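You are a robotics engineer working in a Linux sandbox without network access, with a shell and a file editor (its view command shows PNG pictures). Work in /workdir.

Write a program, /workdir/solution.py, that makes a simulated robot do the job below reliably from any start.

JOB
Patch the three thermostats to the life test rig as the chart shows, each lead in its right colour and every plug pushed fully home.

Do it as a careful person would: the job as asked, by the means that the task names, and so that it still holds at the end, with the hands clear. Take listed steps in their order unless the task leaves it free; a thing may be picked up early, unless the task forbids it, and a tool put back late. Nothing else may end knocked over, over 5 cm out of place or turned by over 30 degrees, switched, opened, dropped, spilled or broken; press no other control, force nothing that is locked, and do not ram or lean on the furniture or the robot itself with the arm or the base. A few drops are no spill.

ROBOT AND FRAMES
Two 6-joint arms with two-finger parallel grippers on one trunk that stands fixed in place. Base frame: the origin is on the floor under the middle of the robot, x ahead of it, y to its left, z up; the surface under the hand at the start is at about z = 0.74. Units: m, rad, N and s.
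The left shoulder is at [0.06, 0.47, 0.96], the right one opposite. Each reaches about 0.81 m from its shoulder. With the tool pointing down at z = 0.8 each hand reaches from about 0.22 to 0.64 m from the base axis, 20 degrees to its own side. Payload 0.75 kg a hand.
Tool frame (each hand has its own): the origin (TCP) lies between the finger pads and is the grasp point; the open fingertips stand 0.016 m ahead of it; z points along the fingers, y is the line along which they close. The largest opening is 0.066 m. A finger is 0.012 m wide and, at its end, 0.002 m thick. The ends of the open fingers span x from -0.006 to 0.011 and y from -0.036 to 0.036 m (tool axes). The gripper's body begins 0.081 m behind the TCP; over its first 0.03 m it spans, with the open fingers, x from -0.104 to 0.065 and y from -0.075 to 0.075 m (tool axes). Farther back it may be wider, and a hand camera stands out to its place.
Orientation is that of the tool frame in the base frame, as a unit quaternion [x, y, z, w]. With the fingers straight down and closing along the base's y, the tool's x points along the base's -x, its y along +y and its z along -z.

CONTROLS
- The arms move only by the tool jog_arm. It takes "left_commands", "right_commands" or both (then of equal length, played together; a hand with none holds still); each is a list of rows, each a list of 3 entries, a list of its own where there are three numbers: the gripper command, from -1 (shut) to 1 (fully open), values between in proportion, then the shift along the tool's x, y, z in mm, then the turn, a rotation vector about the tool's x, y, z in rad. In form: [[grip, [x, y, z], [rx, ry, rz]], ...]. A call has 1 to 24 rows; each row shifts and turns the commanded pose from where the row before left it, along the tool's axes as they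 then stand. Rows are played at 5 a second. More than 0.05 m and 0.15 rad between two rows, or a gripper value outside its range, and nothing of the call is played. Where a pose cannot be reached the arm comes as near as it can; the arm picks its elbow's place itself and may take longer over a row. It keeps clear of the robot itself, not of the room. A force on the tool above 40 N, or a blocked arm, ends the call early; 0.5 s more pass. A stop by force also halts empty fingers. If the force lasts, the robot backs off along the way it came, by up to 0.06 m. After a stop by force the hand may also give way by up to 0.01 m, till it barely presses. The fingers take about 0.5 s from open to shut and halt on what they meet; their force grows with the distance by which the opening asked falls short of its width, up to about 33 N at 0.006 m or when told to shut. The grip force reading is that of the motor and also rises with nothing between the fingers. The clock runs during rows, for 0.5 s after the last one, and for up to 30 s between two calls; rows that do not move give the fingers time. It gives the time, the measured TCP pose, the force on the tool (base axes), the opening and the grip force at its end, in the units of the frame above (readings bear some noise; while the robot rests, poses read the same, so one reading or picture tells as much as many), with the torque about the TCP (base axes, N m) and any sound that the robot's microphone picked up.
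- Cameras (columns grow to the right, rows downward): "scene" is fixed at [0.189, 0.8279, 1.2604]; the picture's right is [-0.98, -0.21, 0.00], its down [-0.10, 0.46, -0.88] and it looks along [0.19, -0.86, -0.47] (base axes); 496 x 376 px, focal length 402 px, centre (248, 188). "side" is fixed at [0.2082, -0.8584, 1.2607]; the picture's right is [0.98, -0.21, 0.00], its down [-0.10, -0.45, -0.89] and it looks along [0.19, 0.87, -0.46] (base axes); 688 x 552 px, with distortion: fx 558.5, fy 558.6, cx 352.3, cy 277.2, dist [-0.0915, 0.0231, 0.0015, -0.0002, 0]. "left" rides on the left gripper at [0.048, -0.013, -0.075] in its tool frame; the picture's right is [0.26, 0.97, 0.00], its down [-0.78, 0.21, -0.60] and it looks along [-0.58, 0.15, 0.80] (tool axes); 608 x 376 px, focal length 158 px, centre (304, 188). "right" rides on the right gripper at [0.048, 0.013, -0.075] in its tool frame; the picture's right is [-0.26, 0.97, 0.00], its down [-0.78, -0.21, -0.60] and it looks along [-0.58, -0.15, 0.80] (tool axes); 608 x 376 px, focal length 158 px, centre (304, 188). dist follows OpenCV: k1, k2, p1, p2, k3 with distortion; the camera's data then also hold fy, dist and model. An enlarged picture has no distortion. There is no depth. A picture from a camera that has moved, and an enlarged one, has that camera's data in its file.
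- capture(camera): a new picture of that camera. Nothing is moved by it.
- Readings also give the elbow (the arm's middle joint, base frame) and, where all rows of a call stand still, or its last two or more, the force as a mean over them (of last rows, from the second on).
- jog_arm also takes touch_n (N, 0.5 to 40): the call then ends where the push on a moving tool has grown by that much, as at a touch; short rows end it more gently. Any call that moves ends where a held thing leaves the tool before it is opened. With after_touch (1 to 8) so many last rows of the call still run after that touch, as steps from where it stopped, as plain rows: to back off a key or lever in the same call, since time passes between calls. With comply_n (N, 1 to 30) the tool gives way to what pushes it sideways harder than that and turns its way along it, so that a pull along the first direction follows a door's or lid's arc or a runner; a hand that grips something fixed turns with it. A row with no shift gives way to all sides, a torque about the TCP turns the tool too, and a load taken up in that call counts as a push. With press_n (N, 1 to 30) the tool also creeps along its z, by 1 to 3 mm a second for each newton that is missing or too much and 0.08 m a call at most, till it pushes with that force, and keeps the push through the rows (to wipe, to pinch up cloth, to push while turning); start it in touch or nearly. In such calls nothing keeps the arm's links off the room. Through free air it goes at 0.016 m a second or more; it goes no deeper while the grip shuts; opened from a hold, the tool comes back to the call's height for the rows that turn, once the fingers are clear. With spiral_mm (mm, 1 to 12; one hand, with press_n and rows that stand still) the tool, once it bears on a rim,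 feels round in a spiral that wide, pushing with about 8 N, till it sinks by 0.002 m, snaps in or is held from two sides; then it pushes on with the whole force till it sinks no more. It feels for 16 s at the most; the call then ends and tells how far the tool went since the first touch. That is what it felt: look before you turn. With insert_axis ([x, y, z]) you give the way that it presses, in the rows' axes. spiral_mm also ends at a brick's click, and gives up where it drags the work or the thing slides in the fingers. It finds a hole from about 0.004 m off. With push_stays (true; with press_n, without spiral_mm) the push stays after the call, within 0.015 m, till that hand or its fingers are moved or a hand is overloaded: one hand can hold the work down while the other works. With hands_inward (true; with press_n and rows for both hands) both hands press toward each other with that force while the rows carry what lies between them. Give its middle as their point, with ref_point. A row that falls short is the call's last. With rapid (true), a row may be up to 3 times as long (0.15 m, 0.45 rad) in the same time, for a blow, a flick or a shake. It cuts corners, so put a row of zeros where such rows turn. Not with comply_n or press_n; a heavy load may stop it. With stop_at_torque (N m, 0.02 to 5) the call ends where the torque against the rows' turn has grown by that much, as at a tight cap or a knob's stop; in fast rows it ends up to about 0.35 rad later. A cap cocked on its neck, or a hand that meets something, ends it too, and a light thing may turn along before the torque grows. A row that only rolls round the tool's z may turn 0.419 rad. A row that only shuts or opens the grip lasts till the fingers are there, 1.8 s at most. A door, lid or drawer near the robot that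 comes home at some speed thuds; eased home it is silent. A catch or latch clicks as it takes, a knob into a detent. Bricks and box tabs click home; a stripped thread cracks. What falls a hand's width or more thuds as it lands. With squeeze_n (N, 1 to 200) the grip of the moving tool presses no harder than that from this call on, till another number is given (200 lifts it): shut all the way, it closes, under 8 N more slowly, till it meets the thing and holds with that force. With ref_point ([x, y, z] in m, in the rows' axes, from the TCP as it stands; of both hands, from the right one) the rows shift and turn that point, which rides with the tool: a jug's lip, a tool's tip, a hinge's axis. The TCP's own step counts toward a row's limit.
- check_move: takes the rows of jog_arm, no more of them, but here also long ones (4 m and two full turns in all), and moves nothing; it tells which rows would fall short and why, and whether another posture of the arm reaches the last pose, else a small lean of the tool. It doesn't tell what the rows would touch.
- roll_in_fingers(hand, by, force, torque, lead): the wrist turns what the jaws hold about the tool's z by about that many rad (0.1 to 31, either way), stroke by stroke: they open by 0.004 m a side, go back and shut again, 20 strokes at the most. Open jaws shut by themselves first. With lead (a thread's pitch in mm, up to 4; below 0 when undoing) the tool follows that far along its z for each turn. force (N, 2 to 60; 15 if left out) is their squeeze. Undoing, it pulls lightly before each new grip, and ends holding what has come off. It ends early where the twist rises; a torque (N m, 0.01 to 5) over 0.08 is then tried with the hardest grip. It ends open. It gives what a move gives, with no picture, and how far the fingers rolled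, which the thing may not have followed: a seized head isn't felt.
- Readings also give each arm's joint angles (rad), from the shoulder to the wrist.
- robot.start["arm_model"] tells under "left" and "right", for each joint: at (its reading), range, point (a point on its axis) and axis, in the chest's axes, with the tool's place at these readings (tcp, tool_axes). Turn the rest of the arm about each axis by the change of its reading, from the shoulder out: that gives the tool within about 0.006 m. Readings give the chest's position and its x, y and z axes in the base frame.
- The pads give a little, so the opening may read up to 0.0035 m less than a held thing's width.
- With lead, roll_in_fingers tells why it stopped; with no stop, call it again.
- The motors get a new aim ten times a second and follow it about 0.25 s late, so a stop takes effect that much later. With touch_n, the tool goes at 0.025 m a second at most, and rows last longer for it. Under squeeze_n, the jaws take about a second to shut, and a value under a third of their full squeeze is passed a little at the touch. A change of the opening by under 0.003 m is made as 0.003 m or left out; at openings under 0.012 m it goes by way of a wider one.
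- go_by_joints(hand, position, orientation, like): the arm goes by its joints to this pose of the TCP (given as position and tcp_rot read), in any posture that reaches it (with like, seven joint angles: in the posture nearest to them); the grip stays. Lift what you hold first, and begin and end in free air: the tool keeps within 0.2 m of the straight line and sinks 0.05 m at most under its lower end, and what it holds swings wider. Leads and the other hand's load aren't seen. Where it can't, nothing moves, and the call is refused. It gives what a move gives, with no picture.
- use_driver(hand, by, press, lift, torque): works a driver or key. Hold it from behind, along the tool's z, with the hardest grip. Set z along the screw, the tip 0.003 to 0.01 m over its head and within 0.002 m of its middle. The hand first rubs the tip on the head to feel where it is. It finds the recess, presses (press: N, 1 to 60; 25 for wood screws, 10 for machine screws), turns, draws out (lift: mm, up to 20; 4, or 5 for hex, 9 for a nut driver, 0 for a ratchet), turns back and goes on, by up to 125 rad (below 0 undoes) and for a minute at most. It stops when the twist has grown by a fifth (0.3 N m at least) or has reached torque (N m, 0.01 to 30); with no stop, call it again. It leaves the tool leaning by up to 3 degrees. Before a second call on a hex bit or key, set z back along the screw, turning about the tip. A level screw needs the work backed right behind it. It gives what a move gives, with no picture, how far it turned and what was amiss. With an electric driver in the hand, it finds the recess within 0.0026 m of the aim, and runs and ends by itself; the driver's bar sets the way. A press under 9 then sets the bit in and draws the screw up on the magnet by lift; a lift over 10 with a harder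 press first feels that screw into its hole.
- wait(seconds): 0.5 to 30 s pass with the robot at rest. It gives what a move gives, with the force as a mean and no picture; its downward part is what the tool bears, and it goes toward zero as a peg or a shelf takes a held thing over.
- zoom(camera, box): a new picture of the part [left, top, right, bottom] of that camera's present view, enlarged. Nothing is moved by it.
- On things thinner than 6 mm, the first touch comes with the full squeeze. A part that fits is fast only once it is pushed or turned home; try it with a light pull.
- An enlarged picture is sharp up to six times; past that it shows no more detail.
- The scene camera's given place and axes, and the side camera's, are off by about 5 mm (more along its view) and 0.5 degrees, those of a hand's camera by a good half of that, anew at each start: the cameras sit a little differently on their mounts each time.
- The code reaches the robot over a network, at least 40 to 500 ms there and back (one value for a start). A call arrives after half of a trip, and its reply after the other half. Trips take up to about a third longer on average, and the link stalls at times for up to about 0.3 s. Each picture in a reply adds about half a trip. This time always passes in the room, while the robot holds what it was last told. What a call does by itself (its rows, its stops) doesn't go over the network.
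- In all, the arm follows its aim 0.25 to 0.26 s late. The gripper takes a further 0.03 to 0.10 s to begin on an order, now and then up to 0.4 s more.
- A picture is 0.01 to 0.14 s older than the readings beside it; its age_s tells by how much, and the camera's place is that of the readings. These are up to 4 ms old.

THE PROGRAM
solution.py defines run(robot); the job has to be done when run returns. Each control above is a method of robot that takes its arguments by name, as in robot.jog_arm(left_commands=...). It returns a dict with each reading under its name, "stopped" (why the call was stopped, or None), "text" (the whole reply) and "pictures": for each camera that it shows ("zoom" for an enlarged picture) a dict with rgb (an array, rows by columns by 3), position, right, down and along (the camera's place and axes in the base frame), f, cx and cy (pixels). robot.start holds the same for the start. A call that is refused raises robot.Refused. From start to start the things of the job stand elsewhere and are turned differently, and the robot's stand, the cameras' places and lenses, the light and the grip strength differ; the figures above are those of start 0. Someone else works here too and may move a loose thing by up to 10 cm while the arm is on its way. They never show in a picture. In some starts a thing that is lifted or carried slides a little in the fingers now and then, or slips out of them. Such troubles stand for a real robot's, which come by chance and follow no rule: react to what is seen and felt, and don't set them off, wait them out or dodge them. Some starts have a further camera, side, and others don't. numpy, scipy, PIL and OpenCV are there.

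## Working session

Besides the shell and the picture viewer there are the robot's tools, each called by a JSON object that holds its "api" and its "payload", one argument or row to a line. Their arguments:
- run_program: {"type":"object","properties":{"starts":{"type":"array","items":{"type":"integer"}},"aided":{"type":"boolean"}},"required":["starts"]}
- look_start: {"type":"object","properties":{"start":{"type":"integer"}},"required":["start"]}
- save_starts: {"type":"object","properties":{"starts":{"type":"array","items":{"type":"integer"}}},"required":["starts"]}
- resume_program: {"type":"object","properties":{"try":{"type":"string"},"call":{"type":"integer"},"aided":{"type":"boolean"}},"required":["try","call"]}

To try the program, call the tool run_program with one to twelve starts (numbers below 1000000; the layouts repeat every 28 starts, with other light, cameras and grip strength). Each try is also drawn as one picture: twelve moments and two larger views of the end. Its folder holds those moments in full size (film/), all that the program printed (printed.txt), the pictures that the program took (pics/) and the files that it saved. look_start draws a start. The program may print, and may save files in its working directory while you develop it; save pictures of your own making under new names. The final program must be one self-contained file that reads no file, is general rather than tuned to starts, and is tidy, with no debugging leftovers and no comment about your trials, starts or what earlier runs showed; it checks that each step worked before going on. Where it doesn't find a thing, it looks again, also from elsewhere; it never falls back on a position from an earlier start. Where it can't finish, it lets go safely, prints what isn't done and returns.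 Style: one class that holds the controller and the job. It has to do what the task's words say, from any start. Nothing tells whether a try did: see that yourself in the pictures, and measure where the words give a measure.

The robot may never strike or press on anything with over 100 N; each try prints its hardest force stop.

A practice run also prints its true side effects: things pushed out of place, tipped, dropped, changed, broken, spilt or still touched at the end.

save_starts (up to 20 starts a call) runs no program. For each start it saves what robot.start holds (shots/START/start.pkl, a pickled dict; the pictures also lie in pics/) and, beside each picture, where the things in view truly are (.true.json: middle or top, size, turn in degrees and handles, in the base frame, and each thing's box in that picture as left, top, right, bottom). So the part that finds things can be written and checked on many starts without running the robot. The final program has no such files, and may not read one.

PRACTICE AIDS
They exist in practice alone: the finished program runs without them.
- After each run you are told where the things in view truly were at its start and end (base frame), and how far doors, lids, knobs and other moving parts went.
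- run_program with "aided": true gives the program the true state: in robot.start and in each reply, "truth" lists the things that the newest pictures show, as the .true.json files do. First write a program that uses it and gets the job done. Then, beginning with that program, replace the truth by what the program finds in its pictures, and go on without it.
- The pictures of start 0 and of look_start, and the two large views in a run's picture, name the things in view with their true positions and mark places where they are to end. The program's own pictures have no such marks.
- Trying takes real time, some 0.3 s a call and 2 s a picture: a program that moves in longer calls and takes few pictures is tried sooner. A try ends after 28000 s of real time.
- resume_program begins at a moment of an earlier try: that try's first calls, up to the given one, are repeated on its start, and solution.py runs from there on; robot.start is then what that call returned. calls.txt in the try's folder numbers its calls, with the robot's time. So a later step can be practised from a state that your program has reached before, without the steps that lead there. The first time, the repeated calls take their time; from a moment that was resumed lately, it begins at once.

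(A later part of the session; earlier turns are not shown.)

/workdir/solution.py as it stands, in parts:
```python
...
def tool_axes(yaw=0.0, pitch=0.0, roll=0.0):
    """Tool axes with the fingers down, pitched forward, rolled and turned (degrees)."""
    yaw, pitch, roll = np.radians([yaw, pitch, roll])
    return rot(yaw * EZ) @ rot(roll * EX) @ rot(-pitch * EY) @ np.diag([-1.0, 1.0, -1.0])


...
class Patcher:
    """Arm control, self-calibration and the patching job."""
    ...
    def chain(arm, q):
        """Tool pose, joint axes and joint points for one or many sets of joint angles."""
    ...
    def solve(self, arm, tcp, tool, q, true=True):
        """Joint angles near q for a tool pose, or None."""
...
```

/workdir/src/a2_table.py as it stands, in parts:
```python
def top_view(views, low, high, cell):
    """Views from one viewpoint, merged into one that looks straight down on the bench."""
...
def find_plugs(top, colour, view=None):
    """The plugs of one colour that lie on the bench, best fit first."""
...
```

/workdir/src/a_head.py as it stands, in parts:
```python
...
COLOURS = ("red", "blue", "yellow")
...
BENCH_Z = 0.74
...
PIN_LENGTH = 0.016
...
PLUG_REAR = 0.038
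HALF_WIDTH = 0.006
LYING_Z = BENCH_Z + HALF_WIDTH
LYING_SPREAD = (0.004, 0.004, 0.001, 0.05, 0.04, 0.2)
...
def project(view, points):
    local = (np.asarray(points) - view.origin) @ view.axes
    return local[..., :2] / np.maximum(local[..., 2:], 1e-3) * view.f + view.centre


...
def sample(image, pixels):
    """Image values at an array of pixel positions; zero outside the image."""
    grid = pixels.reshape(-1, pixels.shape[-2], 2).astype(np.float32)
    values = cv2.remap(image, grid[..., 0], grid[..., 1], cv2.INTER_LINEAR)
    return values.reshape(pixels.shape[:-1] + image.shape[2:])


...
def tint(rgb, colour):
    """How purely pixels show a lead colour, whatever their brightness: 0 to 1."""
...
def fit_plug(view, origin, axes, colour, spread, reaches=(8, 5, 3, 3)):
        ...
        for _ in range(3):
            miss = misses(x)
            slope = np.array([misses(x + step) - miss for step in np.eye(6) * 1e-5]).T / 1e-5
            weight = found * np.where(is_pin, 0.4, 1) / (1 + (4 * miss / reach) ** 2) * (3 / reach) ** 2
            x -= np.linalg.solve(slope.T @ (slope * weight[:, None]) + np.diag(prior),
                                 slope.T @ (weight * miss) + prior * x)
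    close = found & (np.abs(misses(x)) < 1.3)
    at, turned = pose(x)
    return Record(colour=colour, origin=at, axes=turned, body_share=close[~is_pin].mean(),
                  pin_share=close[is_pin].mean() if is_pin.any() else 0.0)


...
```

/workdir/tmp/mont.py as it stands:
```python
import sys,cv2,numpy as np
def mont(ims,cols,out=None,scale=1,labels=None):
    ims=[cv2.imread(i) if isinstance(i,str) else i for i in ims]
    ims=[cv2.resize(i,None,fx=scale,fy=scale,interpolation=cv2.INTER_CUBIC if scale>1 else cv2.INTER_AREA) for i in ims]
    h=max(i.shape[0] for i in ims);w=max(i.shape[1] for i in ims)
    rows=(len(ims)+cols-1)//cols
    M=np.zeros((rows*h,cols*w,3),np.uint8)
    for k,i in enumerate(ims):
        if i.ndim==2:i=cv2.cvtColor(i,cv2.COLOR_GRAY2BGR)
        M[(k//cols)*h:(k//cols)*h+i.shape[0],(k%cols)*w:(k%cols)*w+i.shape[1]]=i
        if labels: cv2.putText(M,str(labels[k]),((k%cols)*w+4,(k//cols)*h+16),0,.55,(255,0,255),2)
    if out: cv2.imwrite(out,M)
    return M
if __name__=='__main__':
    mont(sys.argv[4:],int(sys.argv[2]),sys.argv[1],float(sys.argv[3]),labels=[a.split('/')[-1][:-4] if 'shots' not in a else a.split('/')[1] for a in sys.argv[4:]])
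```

```bash
cd /workdir; cat > tmp/k3.py <<'E'
import sys,pickle; sys.path[:0]=['.','tmp']
from solution import *
out,arm=pickle.load(open('runs/011_start8/log.pkl','rb'))
f=lambda a,n=5:' '.join(f'{x:{n}.1f}' for x in a)
for k in range(1,len(out)//2):
    o,p=out[k],out[k-1]
    print(o[0],'dp',f((o[4]-p[4])*1e3,4),'|dqc',f((o[3]-p[3])[:3]*1e3,4),'|dq',f((o[2]-p[2])*1e3,4),'|lead',f((o[3]-o[2])*1e3,4),'|F',f(o[6],4))
E
python3 tmp/k3.py
```

```text
x dp 19.1 -1.6  5.7 |dqc -31.9 57.4 -92.3 |dq -22.8 29.1 -69.1 26.7 21.5 -56.1 |lead -0.6  5.6 -18.5  2.4  2.9  2.5 |F -8.4  3.1  0.0
w dp  1.1 -0.4 -0.2 |dqc  0.0  0.0 -0.0 |dq -0.3  3.5 -4.9  0.2  1.5  1.3 |lead -0.3  2.1 -13.6  2.2  1.4  1.1 |F -7.8  3.4  0.8
w dp  0.2 -0.1  0.1 |dqc  0.0  0.0 -0.0 |dq -0.0  0.4 -1.1  0.2  0.6 -0.3 |lead -0.3  1.7 -12.6  2.0  0.7  1.5 |F -7.4  3.1  0.6
0 dp  0.1  0.0  0.1 |dqc -0.0  0.0 -0.0 |dq -0.1  0.0 -0.5  0.2  0.4 -0.3 |lead -0.1  1.7 -12.1  1.8  0.3  1.8 |F -7.0  3.0  0.6
w dp  0.2  0.0  0.0 |dqc -0.0  0.0 -0.0 |dq -0.2  0.5 -0.8  0.2  0.2 -0.4 |lead  0.1  1.2 -11.3  1.6  0.1  2.2 |F -6.8  2.8  0.8
0 dp  0.1  0.1  0.1 |dqc  0.0  0.0  0.0 |dq  0.7  0.5 -1.2 -3.0  2.3  4.5 |lead -0.6  0.7 -10.1  4.5 -2.2 -2.3 |F -6.4  2.7  1.0
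x dp  0.1  0.0 -0.2 |dqc -1.2  2.3 -3.8 |dq -0.1  0.6 -0.2 -0.1 -0.4  0.0 |lead -1.7  2.4 -13.7  5.7 -0.6 -4.5 |F -6.8  3.3  1.8
w dp  0.2 -0.1  0.0 |dqc  0.0  0.0 -0.0 |dq -0.0  0.6 -1.0  0.1  0.4 -0.2 |lead -1.6  1.9 -12.8  5.5 -0.9 -4.3 |F -6.6  3.4  1.1
x dp  0.3  0.0 -0.7 |dqc -1.2  2.3 -3.8 |dq -0.4  2.1 -0.5 -0.4 -1.6  0.2 |lead -2.5  2.1 -16.1  6.9  1.9 -6.7 |F -8.0  4.1  0.9
w dp  0.2 -0.1  0.1 |dqc  0.0  0.0 -0.0 |dq -0.0  0.4 -1.1  0.2  0.6 -0.3 |lead -2.5  1.7 -15.0  6.7  1.2 -6.4 |F -7.7  3.3  0.8
x dp  0.3 -0.1  0.3 |dqc -1.2  2.3 -3.8 |dq -0.1  0.2 -1.6  0.5  1.3 -0.8 |lead -3.5  3.8 -17.3  7.2  1.1 -7.8 |F -7.7  3.9  1.9
w dp  0.1 -0.2 -0.9 |dqc  0.0 -0.0 -0.0 |dq -0.1  2.9 -1.5  1.6  0.2 -1.2 |lead -3.4  1.0 -15.8  5.5  0.9 -6.6 |F -8.0  3.5  1.0
x dp  1.6 -0.8  0.2 |dqc -1.2  2.3 -3.8 |dq  0.3  3.7 -6.4 -1.2  1.1  0.8 |lead -4.9 -0.4 -13.2  7.8  1.0 -9.6 |F -8.3  3.5  1.9
w dp -0.2  0.2 -0.4 |dqc  0.0  0.0 -0.0 |dq -0.6  0.7  0.0  2.1  0.7 -2.1 |lead -4.2 -1.1 -13.2  5.7  0.3 -7.4 |F -7.0  2.7  1.7
x dp  0.1  0.1 -1.0 |dqc -1.2  2.3 -3.8 |dq  0.1  3.2 -1.6 -1.0  1.3  0.8 |lead -5.5 -1.9 -15.4  7.8  0.2 -10.4 |F -7.5  4.3  0.5
w dp  0.2  0.0  0.0 |dqc -0.0 -0.0 -0.0 |dq -0.7 -0.6  1.6  0.4 -3.8 -0.5 |lead -4.8 -1.3 -17.0  7.3  4.0 -9.9 |F -7.2  3.1  1.6
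x dp  0.9 -0.6  0.0 |dqc -1.2  2.4 -3.9 |dq -0.8  2.3 -3.7  3.7 -0.2 -5.6 |lead -5.2 -1.2 -17.2  4.6  5.4 -6.5 |F -8.2  3.0  0.8
w dp  0.3 -0.1  0.1 |dqc  0.0  0.0 -0.0 |dq -0.1  0.6 -1.4  0.3  0.8 -0.5 |lead -5.1 -1.8 -15.7  4.3  4.7 -5.9 |F -7.8  3.5  1.2
x dp  1.6 -0.6 -0.1 |dqc -2.3  4.7 -7.7 |dq -0.6  4.7 -7.3  1.1  2.4 -1.8 |lead -6.9 -1.8 -16.2  5.1  4.7 -8.3 |F -7.8  2.9  0.5
x dp  2.2  0.6 -0.1 |dqc -2.3  4.7 -7.8 |dq -3.9  4.6 -7.2  2.5  1.7 -6.1 |lead -5.3 -1.6 -16.8  4.6  5.5 -6.5 |F -8.2  3.3  0.8
x dp  1.7 -0.7  0.3 |dqc -2.3  4.7 -7.8 |dq -0.2  3.6 -6.6 -0.5  1.2 -2.2 |lead -7.4 -0.4 -18.0  7.1  6.8 -8.5 |F -8.4  3.2  1.2
x dp  2.6  0.8  0.1 |dqc -2.3  4.8 -7.9 |dq -4.6  5.0 -8.7  2.7  2.9 -5.1 |lead -5.0 -0.6 -17.2  6.3  6.5 -7.5 |F -8.4  3.4  0.6
x dp  1.6 -0.9 -0.2 |dqc -2.3  4.8 -7.9 |dq  0.6  6.4 -10.3  0.5  6.7 -0.8 |lead -7.9 -2.2 -14.7  7.8  2.4 -10.8 |F -8.3  3.2  0.8
x dp  0.1  0.0  0.0 |dqc  2.3 -4.8  7.9 |dq -0.5 -0.9  2.0  0.5 -4.0 -0.4 |lead -5.0 -6.1 -8.8  5.4  3.8 -6.3 |F -1.7  0.1  1.2
x dp -0.5  0.4 -0.5 |dqc  2.3 -4.8  7.9 |dq -0.3 -0.7  3.2 -0.7 -2.5  0.6 |lead -2.5 -10.2 -4.2  4.2  3.7 -2.8 |F  4.5 -2.3  0.4
x dp -1.6  0.8 -1.8 |dqc  2.3 -4.7  7.8 |dq  0.2  0.6  5.4 -1.0 -1.2  3.6 |lead -0.4 -15.5 -1.8  3.2  2.4 -2.3 |F  5.5 -2.9 -0.8
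x dp -1.5  1.0 -1.8 |dqc  2.3 -4.7  7.8 |dq -0.5  0.6  5.3  0.1 -1.3  0.0 |lead  2.4 -20.8  0.7  1.2  1.2  1.9 |F  7.0 -3.0 -1.4
x dp -2.6  1.6 -2.2 |dqc  2.3 -4.7  7.7 |dq  0.5 -1.4 10.4 -4.6 -2.9  6.9 |lead  4.3 -24.2 -2.0  3.8  1.6 -0.7 |F  9.3 -4.0 -2.9
x dp -1.9  0.9 -0.3 |dqc  2.4 -4.7  7.7 |dq  0.4 -4.8  9.3 -2.0 -4.1  4.6 |lead  6.3 -24.1 -3.6  3.9  3.3 -1.1 |F  9.4 -3.9 -3.2
x dp -1.0  0.2  1.4 |dqc  2.4 -4.7  7.7 |dq  0.3 -6.5  5.4  0.7 -1.7 -0.1 |lead  8.3 -22.3 -1.4  1.1  2.6  3.4 |F  9.4 -3.7 -3.3
x dp -2.5 -0.8  0.0 |dqc  2.4 -4.7  7.6 |dq  5.6 -4.3  7.2 -5.8 -0.4 10.0 |lead  5.1 -22.7 -0.9  4.8  0.7 -2.3 |F  9.2 -3.9 -3.3
x dp -2.4 -0.3 -1.1 |dqc  2.4 -4.7  7.6 |dq  3.5 -2.9  9.5 -3.7 -5.6  7.3 |lead  4.0 -24.4 -2.8  6.5  3.9 -5.3 |F  8.9 -3.9 -3.2
x dp -1.8  0.3  0.1 |dqc  2.4 -4.6  7.6 |dq  1.5 -4.7  7.4 -1.5 -2.3  3.1 |lead  5.0 -24.4 -2.6  6.0  3.9 -4.0 |F  9.3 -3.8 -3.2
x dp -1.4  0.0  0.1 |dqc  2.5 -4.6  7.5 |dq  1.7 -3.4  5.2 -1.3 -1.4  3.0 |lead  5.7 -25.6 -0.4  5.2  3.1 -2.5 |F  9.2 -3.7 -3.1
x dp -2.7  0.9 -0.1 |dqc  2.5 -4.6  7.5 |dq  1.3 -7.0 12.1 -2.3 -4.6  3.9 |lead  6.9 -23.2 -5.0  5.5  5.5 -2.0 |F  8.9 -3.4 -3.4
y dp -0.1  0.0  0.1 |dqc -3.4 -1.9  3.1 |dq  0.1 -0.4  0.3  0.0  0.2  0.1 |lead  3.4 -24.7 -2.2  6.6  3.4 -5.9 |F  7.5 -3.2 -4.0
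y dp -0.6  0.2  0.6 |dqc -3.4 -1.9  3.1 |dq -0.1 -3.9  4.5  0.3 -3.3  0.1 |lead  0.2 -22.7 -3.6  7.4  4.9 -9.9 |F  8.5 -4.9 -3.5
y dp -0.3  0.0 -0.2 |dqc -3.4 -1.9  3.1 |dq  0.1 -0.4  1.6  0.4 -1.5 -4.0 |lead -3.3 -24.1 -2.1  8.1  4.6 -9.8 |F  7.1 -4.3 -3.6
y dp -0.8  0.5  0.0 |dqc -3.4 -1.9  3.0 |dq -0.4 -2.6  4.3  0.4 -2.1 -4.4 |lead -6.3 -23.4 -3.3  8.8  4.9 -9.3 |F  7.9 -5.5 -3.8
y dp  0.4  1.5  0.6 |dqc -3.4 -1.9  3.0 |dq -3.9 -2.2  1.0  2.0  0.3 -5.5 |lead -5.8 -23.1 -1.4  7.9  2.8 -7.8 |F  7.8 -5.7 -3.6
y dp -0.2  0.7 -0.4 |dqc -3.4 -1.9  3.0 |dq -1.4 -0.5  2.5 -0.2 -2.2 -0.8 |lead -7.9 -24.5 -0.9  9.2  3.3 -11.0 |F  7.9 -5.3 -3.3
y dp -0.3  1.7 -0.3 |dqc -3.5 -1.8  3.0 |dq -3.8 -1.5  3.2  2.7 -0.7 -3.5 |lead -7.6 -24.8 -1.1  7.8  2.2 -11.5 |F  7.5 -5.9 -3.6
y dp -0.2  1.5 -0.2 |dqc -3.5 -1.8  2.9 |dq -3.2 -1.9  3.9  0.6 -2.6 -3.2 |lead -7.8 -24.8 -2.1  8.4  3.0 -12.3 |F  8.0 -5.8 -3.4
y dp -0.1  0.1  0.1 |dqc  3.5  1.8 -2.9 |dq -0.1 -0.6  0.5  0.1  0.0 -0.2 |lead -4.3 -22.4 -5.5  7.1  4.8 -8.1 |F  4.0 -2.8 -3.2
y dp  0.1  0.0  0.1 |dqc  3.5  1.8 -3.0 |dq -0.1  0.0 -0.5  0.2  0.4 -0.4 |lead -0.7 -20.6 -8.0  5.7  6.1 -3.7 |F  3.7 -2.1 -3.4
y dp -0.3  0.3  0.1 |dqc  3.4  1.9 -3.0 |dq  0.7 -0.7  0.7 -3.3  1.6  5.0 |lead  2.0 -18.1 -11.7  7.9  6.4 -4.7 |F  0.4  0.4 -2.7
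y dp -0.1  0.0  0.1 |dqc  3.4  1.9 -3.0 |dq -0.6 -0.8  0.9  2.4 -1.3 -0.3 |lead  6.1 -15.4 -15.6  4.3  9.4 -0.5 |F -1.6  2.1 -2.4
y dp -0.4 -1.1  0.5 |dqc  3.4  1.9 -3.0 |dq  5.0  0.4 -2.8 -6.8  6.0 11.1 |lead  4.6 -13.9 -15.8 10.0  5.2 -7.7 |F -2.8  2.6 -2.2
y dp -0.4 -1.7  0.6 |dqc  3.4  1.9 -3.1 |dq  3.4 -0.6 -1.5  2.4  1.3 -0.8 |lead  4.6 -11.4 -17.4  6.5  5.7 -3.0 |F -3.1  3.2 -2.1
y dp  0.7 -0.9  1.3 |dqc  3.4  1.9 -3.1 |dq  1.8 -0.5 -4.2 -1.5  3.6  4.2 |lead  6.2 -9.0 -16.2  6.9  4.0 -3.3 |F -2.4  2.8 -1.4
y dp -0.7 -2.1  0.2 |dqc  3.4  1.9 -3.1 |dq  4.6  0.0 -0.9  1.4  0.3  1.5 |lead  5.0 -7.1 -18.4  4.5  5.5 -0.9 |F -2.8  2.7 -1.5
y dp  0.3 -0.7  0.5 |dqc  3.4  1.9 -3.1 |dq  2.7  0.5 -2.4 -5.5  2.4  8.3 |lead  5.7 -5.7 -19.1  8.9  4.9 -5.4 |F -3.7  3.5 -0.8
y dp -0.1 -1.9  0.6 |dqc  3.4  1.9 -3.1 |dq  3.5  0.4 -3.3  2.1  2.2  1.5 |lead  5.5 -4.2 -19.0  5.8  4.6 -3.1 |F -4.3  4.2 -0.7
z dp -0.1 -0.2  0.8 |dqc -0.0 -2.9 -1.5 |dq  0.6 -1.6 -0.8  0.6  2.4 -0.3 |lead  4.9 -5.5 -19.7  6.7  6.4 -4.7 |F -4.1  3.8 -1.0
z dp  0.2 -0.2  0.2 |dqc -0.0 -2.9 -1.5 |dq  0.2  0.3 -1.3  0.3  1.0 -0.2 |lead  4.7 -8.8 -19.8  7.9  9.7 -6.4 |F -3.9  3.6 -1.1
z dp -0.1  0.2  0.2 |dqc  0.0 -2.9 -1.5 |dq  0.2  0.3 -1.9 -0.3  4.6  1.8 |lead  4.5 -12.0 -19.5  9.7  9.4 -10.2 |F -3.3  3.0 -2.1
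z dp  0.5 -0.5  1.3 |dqc  0.0 -2.9 -1.5 |dq  0.9  0.3 -6.4  1.5  8.9 -1.6 |lead  3.6 -15.2 -14.6  9.7  4.7 -10.4 |F -3.0  2.0 -2.8
z dp -0.4  0.0  0.1 |dqc  0.0 -2.9 -1.6 |dq -0.4  0.1 -1.6  4.8  4.4 -4.5 |lead  4.0 -18.1 -14.5  6.4  4.6 -7.8 |F -2.1  0.9 -4.0
z dp -0.2  0.1  0.2 |dqc -0.0 -2.9 -1.6 |dq -0.4 -0.4 -0.7  2.6  2.5 -2.7 |lead  4.4 -20.6 -15.3  5.2  6.4 -7.0 |F -0.1 -0.1 -4.4
z dp -0.3  0.1  0.2 |dqc -0.0 -2.8 -1.6 |dq  0.3 -0.1 -1.3  0.7  4.2 -2.7 |lead  4.1 -23.4 -15.7  6.0  6.5 -6.1 |F  1.5 -0.2 -5.5
z dp -0.3  0.2  0.5 |dqc  0.0 -2.8 -1.6 |dq  0.5 -0.7 -1.4 -0.2  5.2  1.9 |lead  3.6 -25.5 -15.9  7.6  5.7 -9.8 |F  0.3  0.3 -6.1
z dp  0.3 -0.3  0.4 |dqc  0.0  2.8  1.6 |dq -0.1 -0.9  0.2  0.6 -2.2 -0.4 |lead  3.7 -21.8 -14.5  5.6  3.6 -7.6 |F -0.2  0.2 -4.4
z dp  0.7 -0.7  0.6 |dqc  0.0  2.8  1.6 |dq -0.1 -1.0  0.3  0.7 -5.1 -0.1 |lead  3.8 -17.9 -13.1  3.4  4.3 -5.7 |F  0.7  0.3 -2.5
z dp  0.9 -0.5  0.3 |dqc -0.0  2.9  1.6 |dq  1.3  0.2 -0.0 -6.3 -4.7  4.3 |lead  2.5 -15.3 -11.5  8.3  4.7 -8.1 |F  2.4 -1.0 -1.6
z dp  0.2 -0.2  0.2 |dqc  0.0  2.9  1.6 |dq  0.2  0.3 -1.4  0.3  1.0 -0.2 |lead  2.3 -12.7 -8.6  6.6 -0.6 -6.1 |F  0.9  0.1 -0.8
z dp  0.9 -0.7  0.1 |dqc -0.0  2.9  1.5 |dq  0.0 -0.3  1.7 -1.8 -8.9  0.3 |lead  2.3 -9.5 -8.8  6.9  4.0 -4.5 |F  2.1 -0.3  0.4
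z dp  0.7 -0.2  0.4 |dqc -0.0  2.9  1.5 |dq -0.5 -0.7  0.6 -1.0 -4.5 -1.3 |lead  2.8 -5.9 -7.8  6.4  4.2 -1.3 |F -0.3  0.9  1.7
z dp  0.3 -0.3  0.0 |dqc  0.0  2.9  1.5 |dq -0.1 -0.0  0.6  0.2 -3.3  0.1 |lead  3.0 -3.0 -6.9  4.7  3.3  0.5 |F -0.2  0.7  2.4
z dp  0.5 -0.5 -0.1 |dqc  0.0  2.9  1.5 |dq  0.2  1.0 -0.6 -0.3 -2.9  2.8 |lead  2.7 -1.0 -4.8  3.4  1.9 -0.4 |F  2.3 -0.7  2.7
z dp  0.0 -0.2 -0.4 |dqc -0.0  3.0  1.4 |dq  0.8  0.3  1.9 -3.2 -3.9  1.7 |lead  1.9  1.7 -5.3  5.0  1.5 -0.2 |F  1.6 -0.2  3.4
z dp  0.2  0.2 -1.9 |dqc -0.0  3.0  1.4 |dq -1.1  4.8 -0.5  1.0 -2.4  0.9 |lead  3.0 -0.1 -3.4  2.5 -0.3  0.9 |F  0.3  0.8  3.7
```

```bash
cd /workdir; cat > tmp/k4.py <<'E'
import sys,pickle; sys.path[:0]=['.','tmp']
from solution import *
out,arm=pickle.load(open('runs/011_start8/log.pkl','rb')); P=Patcher.__new__(Patcher)
n=len(out)//2
for part in (out[1:n],out[n+1:]):
    L=np.array([o[3]-o[2] for o in part]); T=[];TM=[]
    for o in part:
        tcp,tool,ax,pt=P.chain(arm,o[2]); T.append(-np.cross(ax,tcp-pt)@o[6]); TM.append(-ax@o[7])
    T=np.array(T);TM=np.array(TM)
    print('q',part[0][2])
    for j in range(3):
        A=np.c_[L[:,:3],np.ones(len(L))]; c=np.linalg.lstsq(A,T[:,j],rcond=None)[0]; print(j,c,np.std(A@c-T[:,j]),'tau range',T[:,j].min().round(2),T[:,j].max().round(2),'lead',np.percentile(L[:,j],[5,95])*1e3)
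    for j in range(3,6): print(j,'M range',np.percentile(TM[:,j],[5,95]),'lead',np.percentile(L[:,j],[5,95])*1e3,np.corrcoef(TM[:,j],L[:,j])[0,1])
    d=np.array([o[8]-o[2] for o in part]); print('joint reading - solved',d.mean(0)*1e3,d.std(0)*1e3)
    w=[k for k in range(1,len(part)) if part[k][0]=='w']; print(np.array([part[k][8]-part[k-1][8] for k in w[:5]])*1e3)
E
python3 tmp/k4.py
```

```text
q [ 0.50  0.32  1.89 -0.26  0.65  0.68]
0 [ 71.59   9.81 -18.60  -0.07] 0.16960632582200647 tau range -1.04 0.88 lead [-7.48  6.18]
1 [ 16.71  76.95 131.65   1.71] 0.32446555337340777 tau range -2.67 1.68 lead [-24.76   2.11]
2 [ 53.21 -51.11 276.75   1.84] 0.5704294217815915 tau range -3.27 2.88 lead [-19.05  -1.02]
3 M range [-0.05  0.04] lead [1.86 9.08] 0.07662093339972348
4 M range [-0.15  0.12] lead [-0.45  6.69] 0.24257783068534483
5 M range [-0.07  0.06] lead [-10.64   1.86] 0.40955634053633067
joint reading - solved [-0.45  0.62 -1.73  0.83  1.19 -1.29] [0.65 0.82 0.85 1.75 1.50 1.97]
[[ 0.00  3.00 -5.00  2.00  2.00 -2.00]
 [ 0.00  0.00  0.00  0.00  0.00  0.00]
 [ 0.00  0.00  0.00  0.00  0.00  0.00]
 [ 0.00  0.00  0.00  0.00  0.00  0.00]
 [-1.00  0.00  0.00  0.00  0.00  0.00]]
q [ 0.81  0.63  1.39 -0.00  0.60  0.87]
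0 [108.22   4.14  10.45   0.32] 0.19687940400273551 tau range -1.34 0.78 lead [-8.79  4.26]
1 [ 42.46  75.40 130.85   0.28] 0.5912130217752484 tau range -2.19 2.17 lead [-25.98   4.53]
2 [ 99.13 -88.60 213.28  -1.07] 1.2663251062169643 tau range -3.64 3.13 lead [-10.34   8.55]
3 M range [-0.05  0.04] lead [ 1.25 12.50] 0.07138381283374315
4 M range [-0.18  0.14] lead [-2.90  6.66] 0.027356357099212608
5 M range [-0.07  0.07] lead [-11.19   2.48] 0.3952027062730389
joint reading - solved [-0.53  0.63 -1.57  0.30  1.47 -0.42] [0.78 0.69 1.07 1.73 1.33 2.23]
[[ 0.00  3.00 -5.00  2.00  3.00 -1.00]
 [ 0.00  0.00 -2.00  0.00  0.00  0.00]
 [ 0.00  0.00  0.00  0.00  0.00  0.00]
 [ 0.00  0.00 -1.00  0.00  0.00  0.00]
 [ 0.00  2.00  0.00  0.00  0.00  0.00]]
```

```bash
cd /workdir; cat > tmp/k5.py <<'E'
import sys,pickle; sys.path[:0]=['.','tmp']
from solution import *
out,arm=pickle.load(open('runs/011_start8/log.pkl','rb')); P=Patcher.__new__(Patcher)
n=len(out)//2
for name in ('pinv6','tcp3','wrist3','full'):
  for part in (out[1:n],out[n+1:]):
    A=[];b=[]
    for o in part:
        tcp,tool,ax,pt=P.chain(arm,o[2]); J=np.cross(ax,tcp-pt); L=o[3]-o[2]
        if name=='pinv6': G=np.linalg.pinv(J)
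        if name=='tcp3': G=np.c_[np.linalg.inv(J[:3]),np.zeros((3,3))]
        if name=='wrist3': G=np.c_[np.linalg.inv(np.cross(ax,pt[4]-pt)[:3]),np.zeros((3,3))]
        if name=='full': G=np.linalg.inv(np.c_[J,ax])[:3]
        A.append(np.c_[-G*L,np.eye(3)]); b.append(o[6])
    A=np.vstack(A); b=np.hstack(b); c=np.linalg.lstsq(A,b,rcond=None)[0]; print(name,c,np.std((A@c-b).reshape(-1,3),0))
E
python3 tmp/k5.py
```

```text
pinv6 [  91.01   71.63  398.40  266.98  394.62 3295.13    4.33   -2.45    0.88] [1.49 1.13 1.34]
pinv6 [   107.75    106.59    527.79    234.60    855.96 183141.44     -5.18      5.56      2.47] [1.96 2.07 1.71]
tcp3 [ 72.01  90.37 209.95   0.00   0.00   0.00   4.25  -1.90  -0.11] [1.85 1.16 2.00]
tcp3 [106.14 154.02 162.74  -0.00  -0.00   0.00  -2.82   3.61   1.99] [3.15 3.30 2.48]
wrist3 [ 66.58 131.28 147.86   0.00   0.00   0.00   2.11  -1.16   3.27] [1.39 0.72 0.62]
wrist3 [ 88.59 177.03  96.18   0.00   0.00  -0.00  -3.67   4.49   1.71] [2.81 2.95 1.03]
full [ 64.34 131.16 150.95 -95.66 -45.34  14.28   1.64  -1.21   2.37] [1.31 0.71 0.61]
full [  65.12  154.92  145.34 -106.08 -282.83   33.50   -5.07    5.10   -0.35] [2.08 2.29 1.73]
```

```bash
cd /workdir; python3 tmp/mont.py tmp/a.png 3 .8 runs/010_start0/{i1_near,i1_hand,i1_s,i5_near,i5_hand,i5_s,i6_near,i6_hand,i6_s}.png runs/010_start13/{i1_near,i1_hand,i3_near}.png
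```

```text
(no output)
```

View /workdir/tmp/a.png

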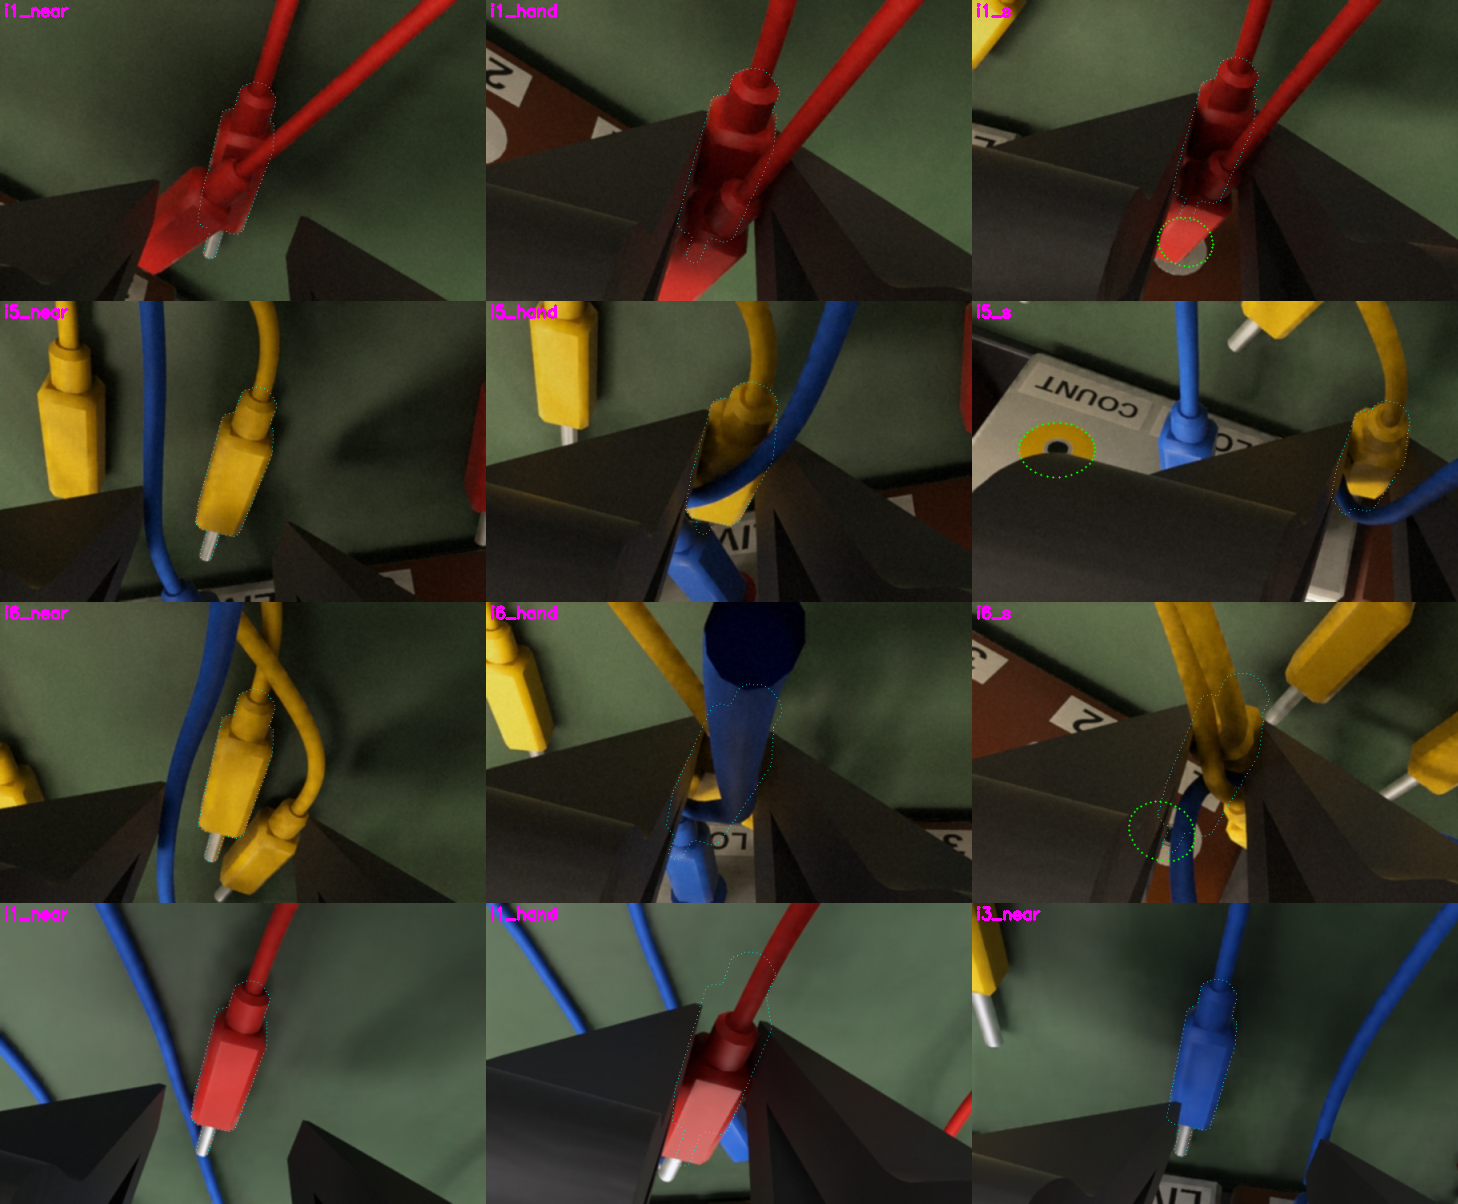

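```bash
cd /workdir; cat > tmp/r1.py <<'E'
import sys,pickle; sys.path[:0]=['.','tmp']
from solution import *
out,arm=pickle.load(open('runs/011_start8/log.pkl','rb')); P=Patcher.__new__(Patcher)
def ik(tcp,tool):
    d=tcp-[.06,.47,0]; a=-np.arctan2(d[1],d[0]); return P.solve(arm,tcp,tool,[a,.6,1.5,0,.7,a],true=False)
f=lambda q:'      --      ' if q is None else '%4.2f %4.2f %4.2f'%(q[1],q[2],q[4])
print('sockets (q1,q2,q4), face .565')
for y in (.35,.2,.1,.0,-.03):
  for pitch in (5,12,20,28):
    print('y',y,'p%2d'%pitch,' | '.join(f(ik(np.array([.565-.018,y,.776])-.012*tool_axes(0,pitch,-r)[:,2],tool_axes(0,pitch,-r))) for r in (0,10,20,30,40)))
print('grasps')
for x,y in ((.52,.3),(.52,.15),(.47,.1),(.47,0),(.42,0),(.52,0)):
  for yaw in (30,0,-30):
    print(x,y,'yaw%3d'%yaw,' | '.join(f(ik(np.array([x,y,.746])-.012*tool_axes(yaw,p,-r)[:,2],tool_axes(yaw,p,-r))) for p,r in ((5,0),(12,0),(20,0),(28,0),(12,12),(20,12))))
E
python3 tmp/r1.py
```

```text
sockets (q1,q2,q4), face .565
y 0.35 p 5 0.68 1.49 0.89 | 0.67 1.53 0.84 | 0.67 1.56 0.84 | 0.70 1.57 0.89 | 0.75 1.57 0.97
y 0.35 p12 0.62 1.62 0.70 | 0.61 1.66 0.65 | 0.62 1.69 0.65 | 0.64 1.70 0.72 | 0.69 1.69 0.83
y 0.35 p20 0.57 1.75 0.49 | 0.56 1.79 0.42 | 0.57 1.82 0.45 | 0.60 1.83 0.55 | 0.65 1.83 0.69
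y 0.35 p28 0.54 1.87 0.29 | 0.53 1.91 0.19 | 0.54 1.93 0.26 | 0.57 1.94 0.42 | 0.62 1.94 0.60
y 0.2 p 5 0.86 1.13 1.07 | 0.81 1.25 0.93 | 0.78 1.35 0.83 | 0.77 1.42 0.79 | 0.79 1.47 0.82
y 0.2 p12 0.79 1.28 0.89 | 0.75 1.39 0.74 | 0.72 1.48 0.64 | 0.72 1.55 0.60 | 0.74 1.59 0.65
y 0.2 p20 0.74 1.43 0.70 | 0.69 1.53 0.54 | 0.67 1.61 0.42 | 0.67 1.67 0.40 | 0.70 1.72 0.49
y 0.2 p28 0.70 1.55 0.55 | 0.66 1.64 0.35 | 0.64 1.72 0.20 | 0.65 1.78 0.21 | 0.67 1.82 0.38
y 0.1 p 5 1.16 0.53 1.38 | 1.02 0.83 1.12 | 0.94 1.02 0.94 | 0.90 1.15 0.81 | 0.90 1.25 0.77
y 0.1 p12 1.03 0.81 1.14 | 0.93 1.02 0.92 | 0.87 1.18 0.74 | 0.84 1.29 0.62 | 0.84 1.38 0.58
y 0.1 p20 0.94 1.02 0.94 | 0.86 1.19 0.72 | 0.81 1.32 0.53 | 0.79 1.43 0.39 | 0.79 1.50 0.39
y 0.1 p28 0.89 1.17 0.78 | 0.82 1.31 0.56 | 0.78 1.43 0.34 | 0.76 1.53 0.18 | 0.77 1.60 0.23
y 0.0 p 5       --       |       --       |       --       | 1.18 0.60 1.00 | 1.10 0.83 0.82
y 0.0 p12       --       |       --       | 1.18 0.55 1.02 | 1.06 0.84 0.76 | 1.02 1.01 0.61
y 0.0 p20       --       |       --       | 1.06 0.81 0.78 | 0.99 1.01 0.54 | 0.96 1.15 0.39
y 0.0 p28       --       | 1.11 0.73 0.87 | 1.01 0.97 0.60 | 0.95 1.13 0.36 | 0.93 1.25 0.17
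y -0.03 p 5       --       |       --       |       --       |       --       | 1.21 0.60 0.89
y -0.03 p12       --       |       --       |       --       | 1.19 0.59 0.87 | 1.10 0.83 0.66
y -0.03 p20       --       |       --       | 1.22 0.51 0.93 | 1.09 0.82 0.63 | 1.03 1.00 0.43
y -0.03 p28       --       |       --       | 1.12 0.74 0.72 | 1.04 0.96 0.45 | 1.00 1.11 0.22
grasps
0.52 0.3 yaw 30 0.73 1.52 0.84 | 0.70 1.60 0.74 | 0.68 1.68 0.66 | 0.68 1.74 0.62 | 0.63 1.76 0.46 | 0.61 1.84 0.36
0.52 0.3 yaw  0 0.71 1.55 0.80 | 0.66 1.67 0.62 | 0.62 1.79 0.43 | 0.60 1.90 0.28 | 0.64 1.74 0.52 | 0.60 1.86 0.29
0.52 0.3 yaw-30 0.71 1.55 0.79 | 0.66 1.68 0.60 | 0.61 1.81 0.38 | 0.59 1.92 0.18 | 0.69 1.63 0.71 | 0.65 1.76 0.53
0.52 0.15 yaw 30 0.96 1.04 1.10 | 0.93 1.12 1.03 | 0.92 1.18 0.97 | 0.91 1.23 0.95 | 0.81 1.38 0.69 | 0.81 1.43 0.64
0.52 0.15 yaw  0 0.93 1.10 1.04 | 0.87 1.24 0.87 | 0.82 1.38 0.70 | 0.79 1.49 0.57 | 0.80 1.40 0.65 | 0.76 1.52 0.46
0.52 0.15 yaw-30 0.92 1.12 1.01 | 0.84 1.30 0.79 | 0.78 1.46 0.55 | 0.74 1.60 0.32 | 0.85 1.31 0.79 | 0.78 1.48 0.56
0.47 0.1 yaw 30 0.94 1.09 1.09 | 0.92 1.14 1.05 | 0.92 1.18 1.02 | 0.93 1.20 1.02 | 0.80 1.41 0.70 | 0.80 1.43 0.69
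0.47 0.1 yaw  0 0.91 1.15 1.02 | 0.86 1.27 0.87 | 0.81 1.39 0.73 | 0.79 1.49 0.64 | 0.78 1.45 0.62 | 0.74 1.55 0.46
0.47 0.1 yaw-30 0.89 1.18 0.98 | 0.82 1.34 0.78 | 0.76 1.50 0.55 | 0.72 1.63 0.33 | 0.81 1.39 0.72 | 0.75 1.54 0.49
0.47 0 yaw 30       --       |       --       |       --       |       --       | 1.07 0.85 1.00 | 1.08 0.86 1.00
0.47 0 yaw  0       --       | 1.20 0.57 1.25 | 1.10 0.80 1.06 | 1.05 0.94 0.93 | 1.02 0.96 0.87 | 0.97 1.09 0.72
0.47 0 yaw-30       --       | 1.11 0.76 1.08 | 1.00 1.02 0.81 | 0.93 1.20 0.58 | 1.05 0.90 0.94 | 0.95 1.12 0.68
0.42 0 yaw 30 1.15 0.66 1.32 | 1.14 0.69 1.31 | 1.15 0.70 1.31 | 1.18 0.68 1.33 | 0.95 1.10 0.89 | 0.97 1.09 0.92
0.42 0 yaw  0 1.10 0.77 1.22 | 1.03 0.92 1.08 | 0.98 1.05 0.96 | 0.95 1.15 0.87 | 0.90 1.20 0.75 | 0.87 1.30 0.63
0.42 0 yaw-30 1.06 0.84 1.16 | 0.97 1.05 0.94 | 0.89 1.23 0.71 | 0.84 1.38 0.52 | 0.91 1.17 0.79 | 0.85 1.34 0.56
0.52 0 yaw 30       --       |       --       |       --       |       --       |       --       |       --      
0.52 0 yaw  0       --       |       --       |       --       | 1.22 0.61 1.05 | 1.22 0.56 1.07 | 1.11 0.80 0.85
0.52 0 yaw-30       --       |       --       | 1.16 0.68 0.97 | 1.05 0.95 0.69 |       --       | 1.10 0.81 0.84
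```

```bash
cd /workdir; cat >> src/a2_table.py <<'E'


def plug_box(origin, axes, pad):
    """Corners of a box round a plug."""
    return np.array([[x, y, z] for x in (PIN_LENGTH + pad, -PLUG_REAR - pad)
                     for y in (-HALF_WIDTH - pad, HALF_WIDTH + pad) for z in (-HALF_WIDTH, HALF_WIDTH)]) @ axes.T + origin


def follow_cable(top, roughness, start, ends):
    """The cost of the best smooth path, one lead long, from a plug's rear to each other plug's."""
    def rear(plug):
        at, behind = project(top, plug.origin - np.outer([PLUG_REAR, PLUG_REAR + 0.005], plug.axes[:, 0])) @ [1, 1j]
        return at * top.cell, (behind - at) / abs(behind - at)

    step, turns = 0.004, np.linspace(-0.4, 0.4, 9)
    place, heading = (np.array([value]) for value in rear(start))
    cost, best, goals = np.zeros(1), np.full(len(ends), np.inf), [rear(end) for end in ends]
    for length in np.arange(step, CABLE_LENGTH + 0.09, step):
        heading = (heading[:, None] * np.exp(1j * turns)).ravel()
        place = np.repeat(place, len(turns)) + step * heading
        pixels = np.c_[place.real, place.imag] / top.cell
        cost = (cost[:, None] + 2.5 * turns ** 2).ravel() + 1 - sample(1 - roughness, pixels[None])[0]
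        order = np.argsort(cost)
        cells = np.round(np.c_[place.real / 0.002, place.imag / 0.002, np.angle(heading) / 0.2]) @ [1e6, 1e2, 1]
        keep = order[np.sort(np.unique(cells[order], return_index=True)[1])[:900]]
        place, heading, cost = place[keep], heading[keep], cost[keep]
        for k, (end, (at, outward)) in enumerate(zip(ends, goals)):
            raised = (start.socket is not None) + (end.socket is not None)
            stretch = (length - CABLE_LENGTH - 0.015 * raised) / (0.015 + 0.012 * raised)
            total = cost + np.abs((place - at) / 0.004) ** 2 + 2 * np.abs(heading + outward) ** 2 + stretch ** 2
            best[k] = min(best[k], total.min())
    return best


def pair_plugs(top, colour, plugs):
    """Trace the cables of one colour, and give each plug its mate where there is one."""
    masks = {c: cv2.GaussianBlur((tint(top.image, c) > 0.4).astype(np.float32), (0, 0), 0.001 / top.cell)
             for c in COLOURS}
    hidden = np.clip(sum(masks[c] for c in COLOURS if c != colour) + ~top.seen, 0, 1)
    roughness = (np.clip(1 - 1.15 * masks[colour], 0, 1) * (1 - 0.7 * hidden)).astype(np.float32)
    costs = np.array([follow_cable(top, roughness, plug, plugs) for plug in plugs]).reshape(len(plugs), len(plugs))
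    costs = np.minimum(costs, costs.T)

    def pairings(rest):
        if not rest:
            yield 0.0, []
            return
        for cost, pairs in pairings(rest[1:]):
            yield cost + UNPAIRED_COST, pairs
        for other in rest[1:]:
            if costs[rest[0], other] < 2 * UNPAIRED_COST:
                for cost, pairs in pairings([k for k in rest[1:] if k != other]):
                    yield cost + costs[rest[0], other], pairs + [(rest[0], other)]

    ranked = sorted(pairings(list(range(len(plugs)))))
    for plug in plugs:
        plug.mate, plug.margin = None, 0.0
    for a, b in ranked[0][1]:
        margin = next(cost for cost, pairs in ranked if (a, b) not in pairs) - ranked[0][0]
        plugs[a].mate, plugs[b].mate = plugs[b], plugs[a]
        plugs[a].margin = plugs[b].margin = margin
    return costs  #DBG
E
python3 - <<'E'
s=open('/workdir/src/a_head.py').read()
s=s.replace('''LYING_Z = BENCH_Z''','''CABLE_LENGTH = 0.30
UNPAIRED_COST = 10.0
LYING_Z = BENCH_Z''')
s=s.replace("return Record(colour=colour, origin=at, axes=turned, body_share","return Record(colour=colour, origin=at, axes=turned, socket=None, body_share")
open('/workdir/src/a_head.py','w').write(s)
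E
cat > tmp/tr1.py <<'E'
import sys,pickle,time; sys.path[:0]=['.','tmp']
src=''.join(open('src/'+f).read() for f in ('a_head.py','a2_table.py','b_core.py','dev.py')); exec(src)
for s in (0,8,13):
  for y,views,truth in pickle.load(open(f'runs/009_start{s}/tops.pkl','rb'))[1::2]:
    for v in views: v.image=v.image.astype(np.float32)
    top=top_view(views,(.18,y-.28),({0:.52,8:.56,13:.51}[s],y+.28),.0008)
    for c in COLOURS:
        ps=sorted(find_plugs(top,c),key=lambda p:-p.origin[1]); t0=time.time()
        out=[]
        for CABLE_LENGTH in (.28,.29,.30,.31):
            C=pair_plugs(top,c,ps); out.append([round(C[i,j],1) for i,p in enumerate(ps) for j,m in enumerate(ps) if p.mate is m and i<j])
        print(s,y,c,' '.join('%.0f(%.1f,%.1f)'%(p.origin[1]*1e3,p.body_share,p.pin_share) for p in ps),np.array(sum(out,[])),[round(float(p.margin)) for p in ps],'%.1fs'%((time.time()-t0)/4))
E
python3 tmp/tr1.py
```

```text
0 -0.05 red 8(1.0,1.0) -27(1.0,1.0) [2.50 1.90 2.00 2.80] [17, 17] 0.1s
0 -0.05 blue -67(1.0,1.0) -104(1.0,0.6) -105(0.8,1.0) -141(1.0,1.0) [ 4.40 10.40  3.30  9.00  2.90  8.60  3.30  9.00] [17, 11, 17, 11] 0.3s
0 -0.05 yellow 203(0.5,1.0) 146(0.8,1.0) 108(0.8,1.0) -245(0.6,0.9) -283(0.6,1.0) [5.00 2.60 4.20 2.00 4.20 1.70 4.80 2.00] [0, 15, 15, 18, 18] 0.4s
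0 0.28 red 382(1.0,1.0) 347(1.0,1.0) 6(0.7,0.1) [2.40 1.80 1.70 2.50] [17, 17, 0] 0.2s
0 0.28 blue 274(1.0,1.0) 239(1.0,1.0) [3.20 2.20 2.10 2.90] [17, 17] 0.1s
0 0.28 yellow 234(0.9,1.0) 202(0.9,1.0) 144(0.8,1.0) 106(0.9,1.0) [5.20 2.90 4.30 1.90 4.20 1.80 4.70 2.50] [15, 15, 17, 17] 0.3s
8 -0.05 red 70(0.9,1.0) 32(1.0,1.0) -302(1.0,0.6) [2.90 1.90 1.80 2.50] [18, 18, 0] 0.2s
8 -0.05 blue -13(1.0,1.0) -52(1.0,1.0) -108(1.0,1.0) -146(1.0,1.0) [3.60 4.00 2.20 2.60 1.80 1.80 2.10 1.90] [18, 18, 18, 18] 0.3s
8 -0.05 yellow 216(0.5,1.0) -219(0.8,1.0) -257(0.7,1.0) [3.40 2.40 1.80 1.90] [0, 18, 18] 0.2s
8 0.28 red 405(1.0,1.0) 367(1.0,1.0) 66(1.0,1.0) 28(1.0,1.0) [ 2.90 10.60  1.90  9.60  1.80  9.50  2.30 10.30] [18, 18, 10, 10] 0.3s
8 0.28 blue 313(0.9,1.0) 277(1.0,1.0) [7.90 6.90 6.20 6.30] [14, 14] 0.1s
8 0.28 yellow 247(0.4,0.3) 245(0.8,0.3) 230(0.9,1.0) 213(0.9,1.0) 191(0.9,1.0) [5.00 3.10 4.80 2.10 4.70 2.10 5.10 2.90] [0, 15, 12, 15, 12] 0.4s
13 -0.05 red -23(1.0,1.0) -61(0.9,1.0) [3.70 3.10 3.30 4.50] [16, 16] 0.1s
13 -0.05 blue 197(1.0,1.0) -106(1.0,1.0) -141(1.0,1.0) -193(1.0,1.0) -229(1.0,1.0) [7.50 6.20 6.20 5.20 5.70 5.10 6.00 5.70] [0, 14, 14, 14, 14] 0.3s
13 -0.05 yellow 139(1.0,1.0) 101(1.0,1.0) 36(0.9,0.8) -2(1.0,0.8) -279(0.9,1.0) -316(0.7,1.0) [3.30 2.70 4.40 2.60 1.90 3.80 2.50 1.80 3.50 3.30 2.50 3.90] [17, 17, 18, 18, 16, 16] 0.4s
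13 0.28 red 291(1.0,1.0) 256(1.0,1.0) [2.70 2.10 2.30 3.10] [17, 17] 0.1s
13 0.28 blue 234(1.0,1.0) 195(1.0,1.0) [3.90 2.50 2.00 2.10] [18, 18] 0.1s
13 0.28 yellow 137(0.9,1.0) 99(1.0,1.0) 34(1.0,0.8) [3.00 2.00 1.90 2.40] [18, 18, 0] 0.2s
```

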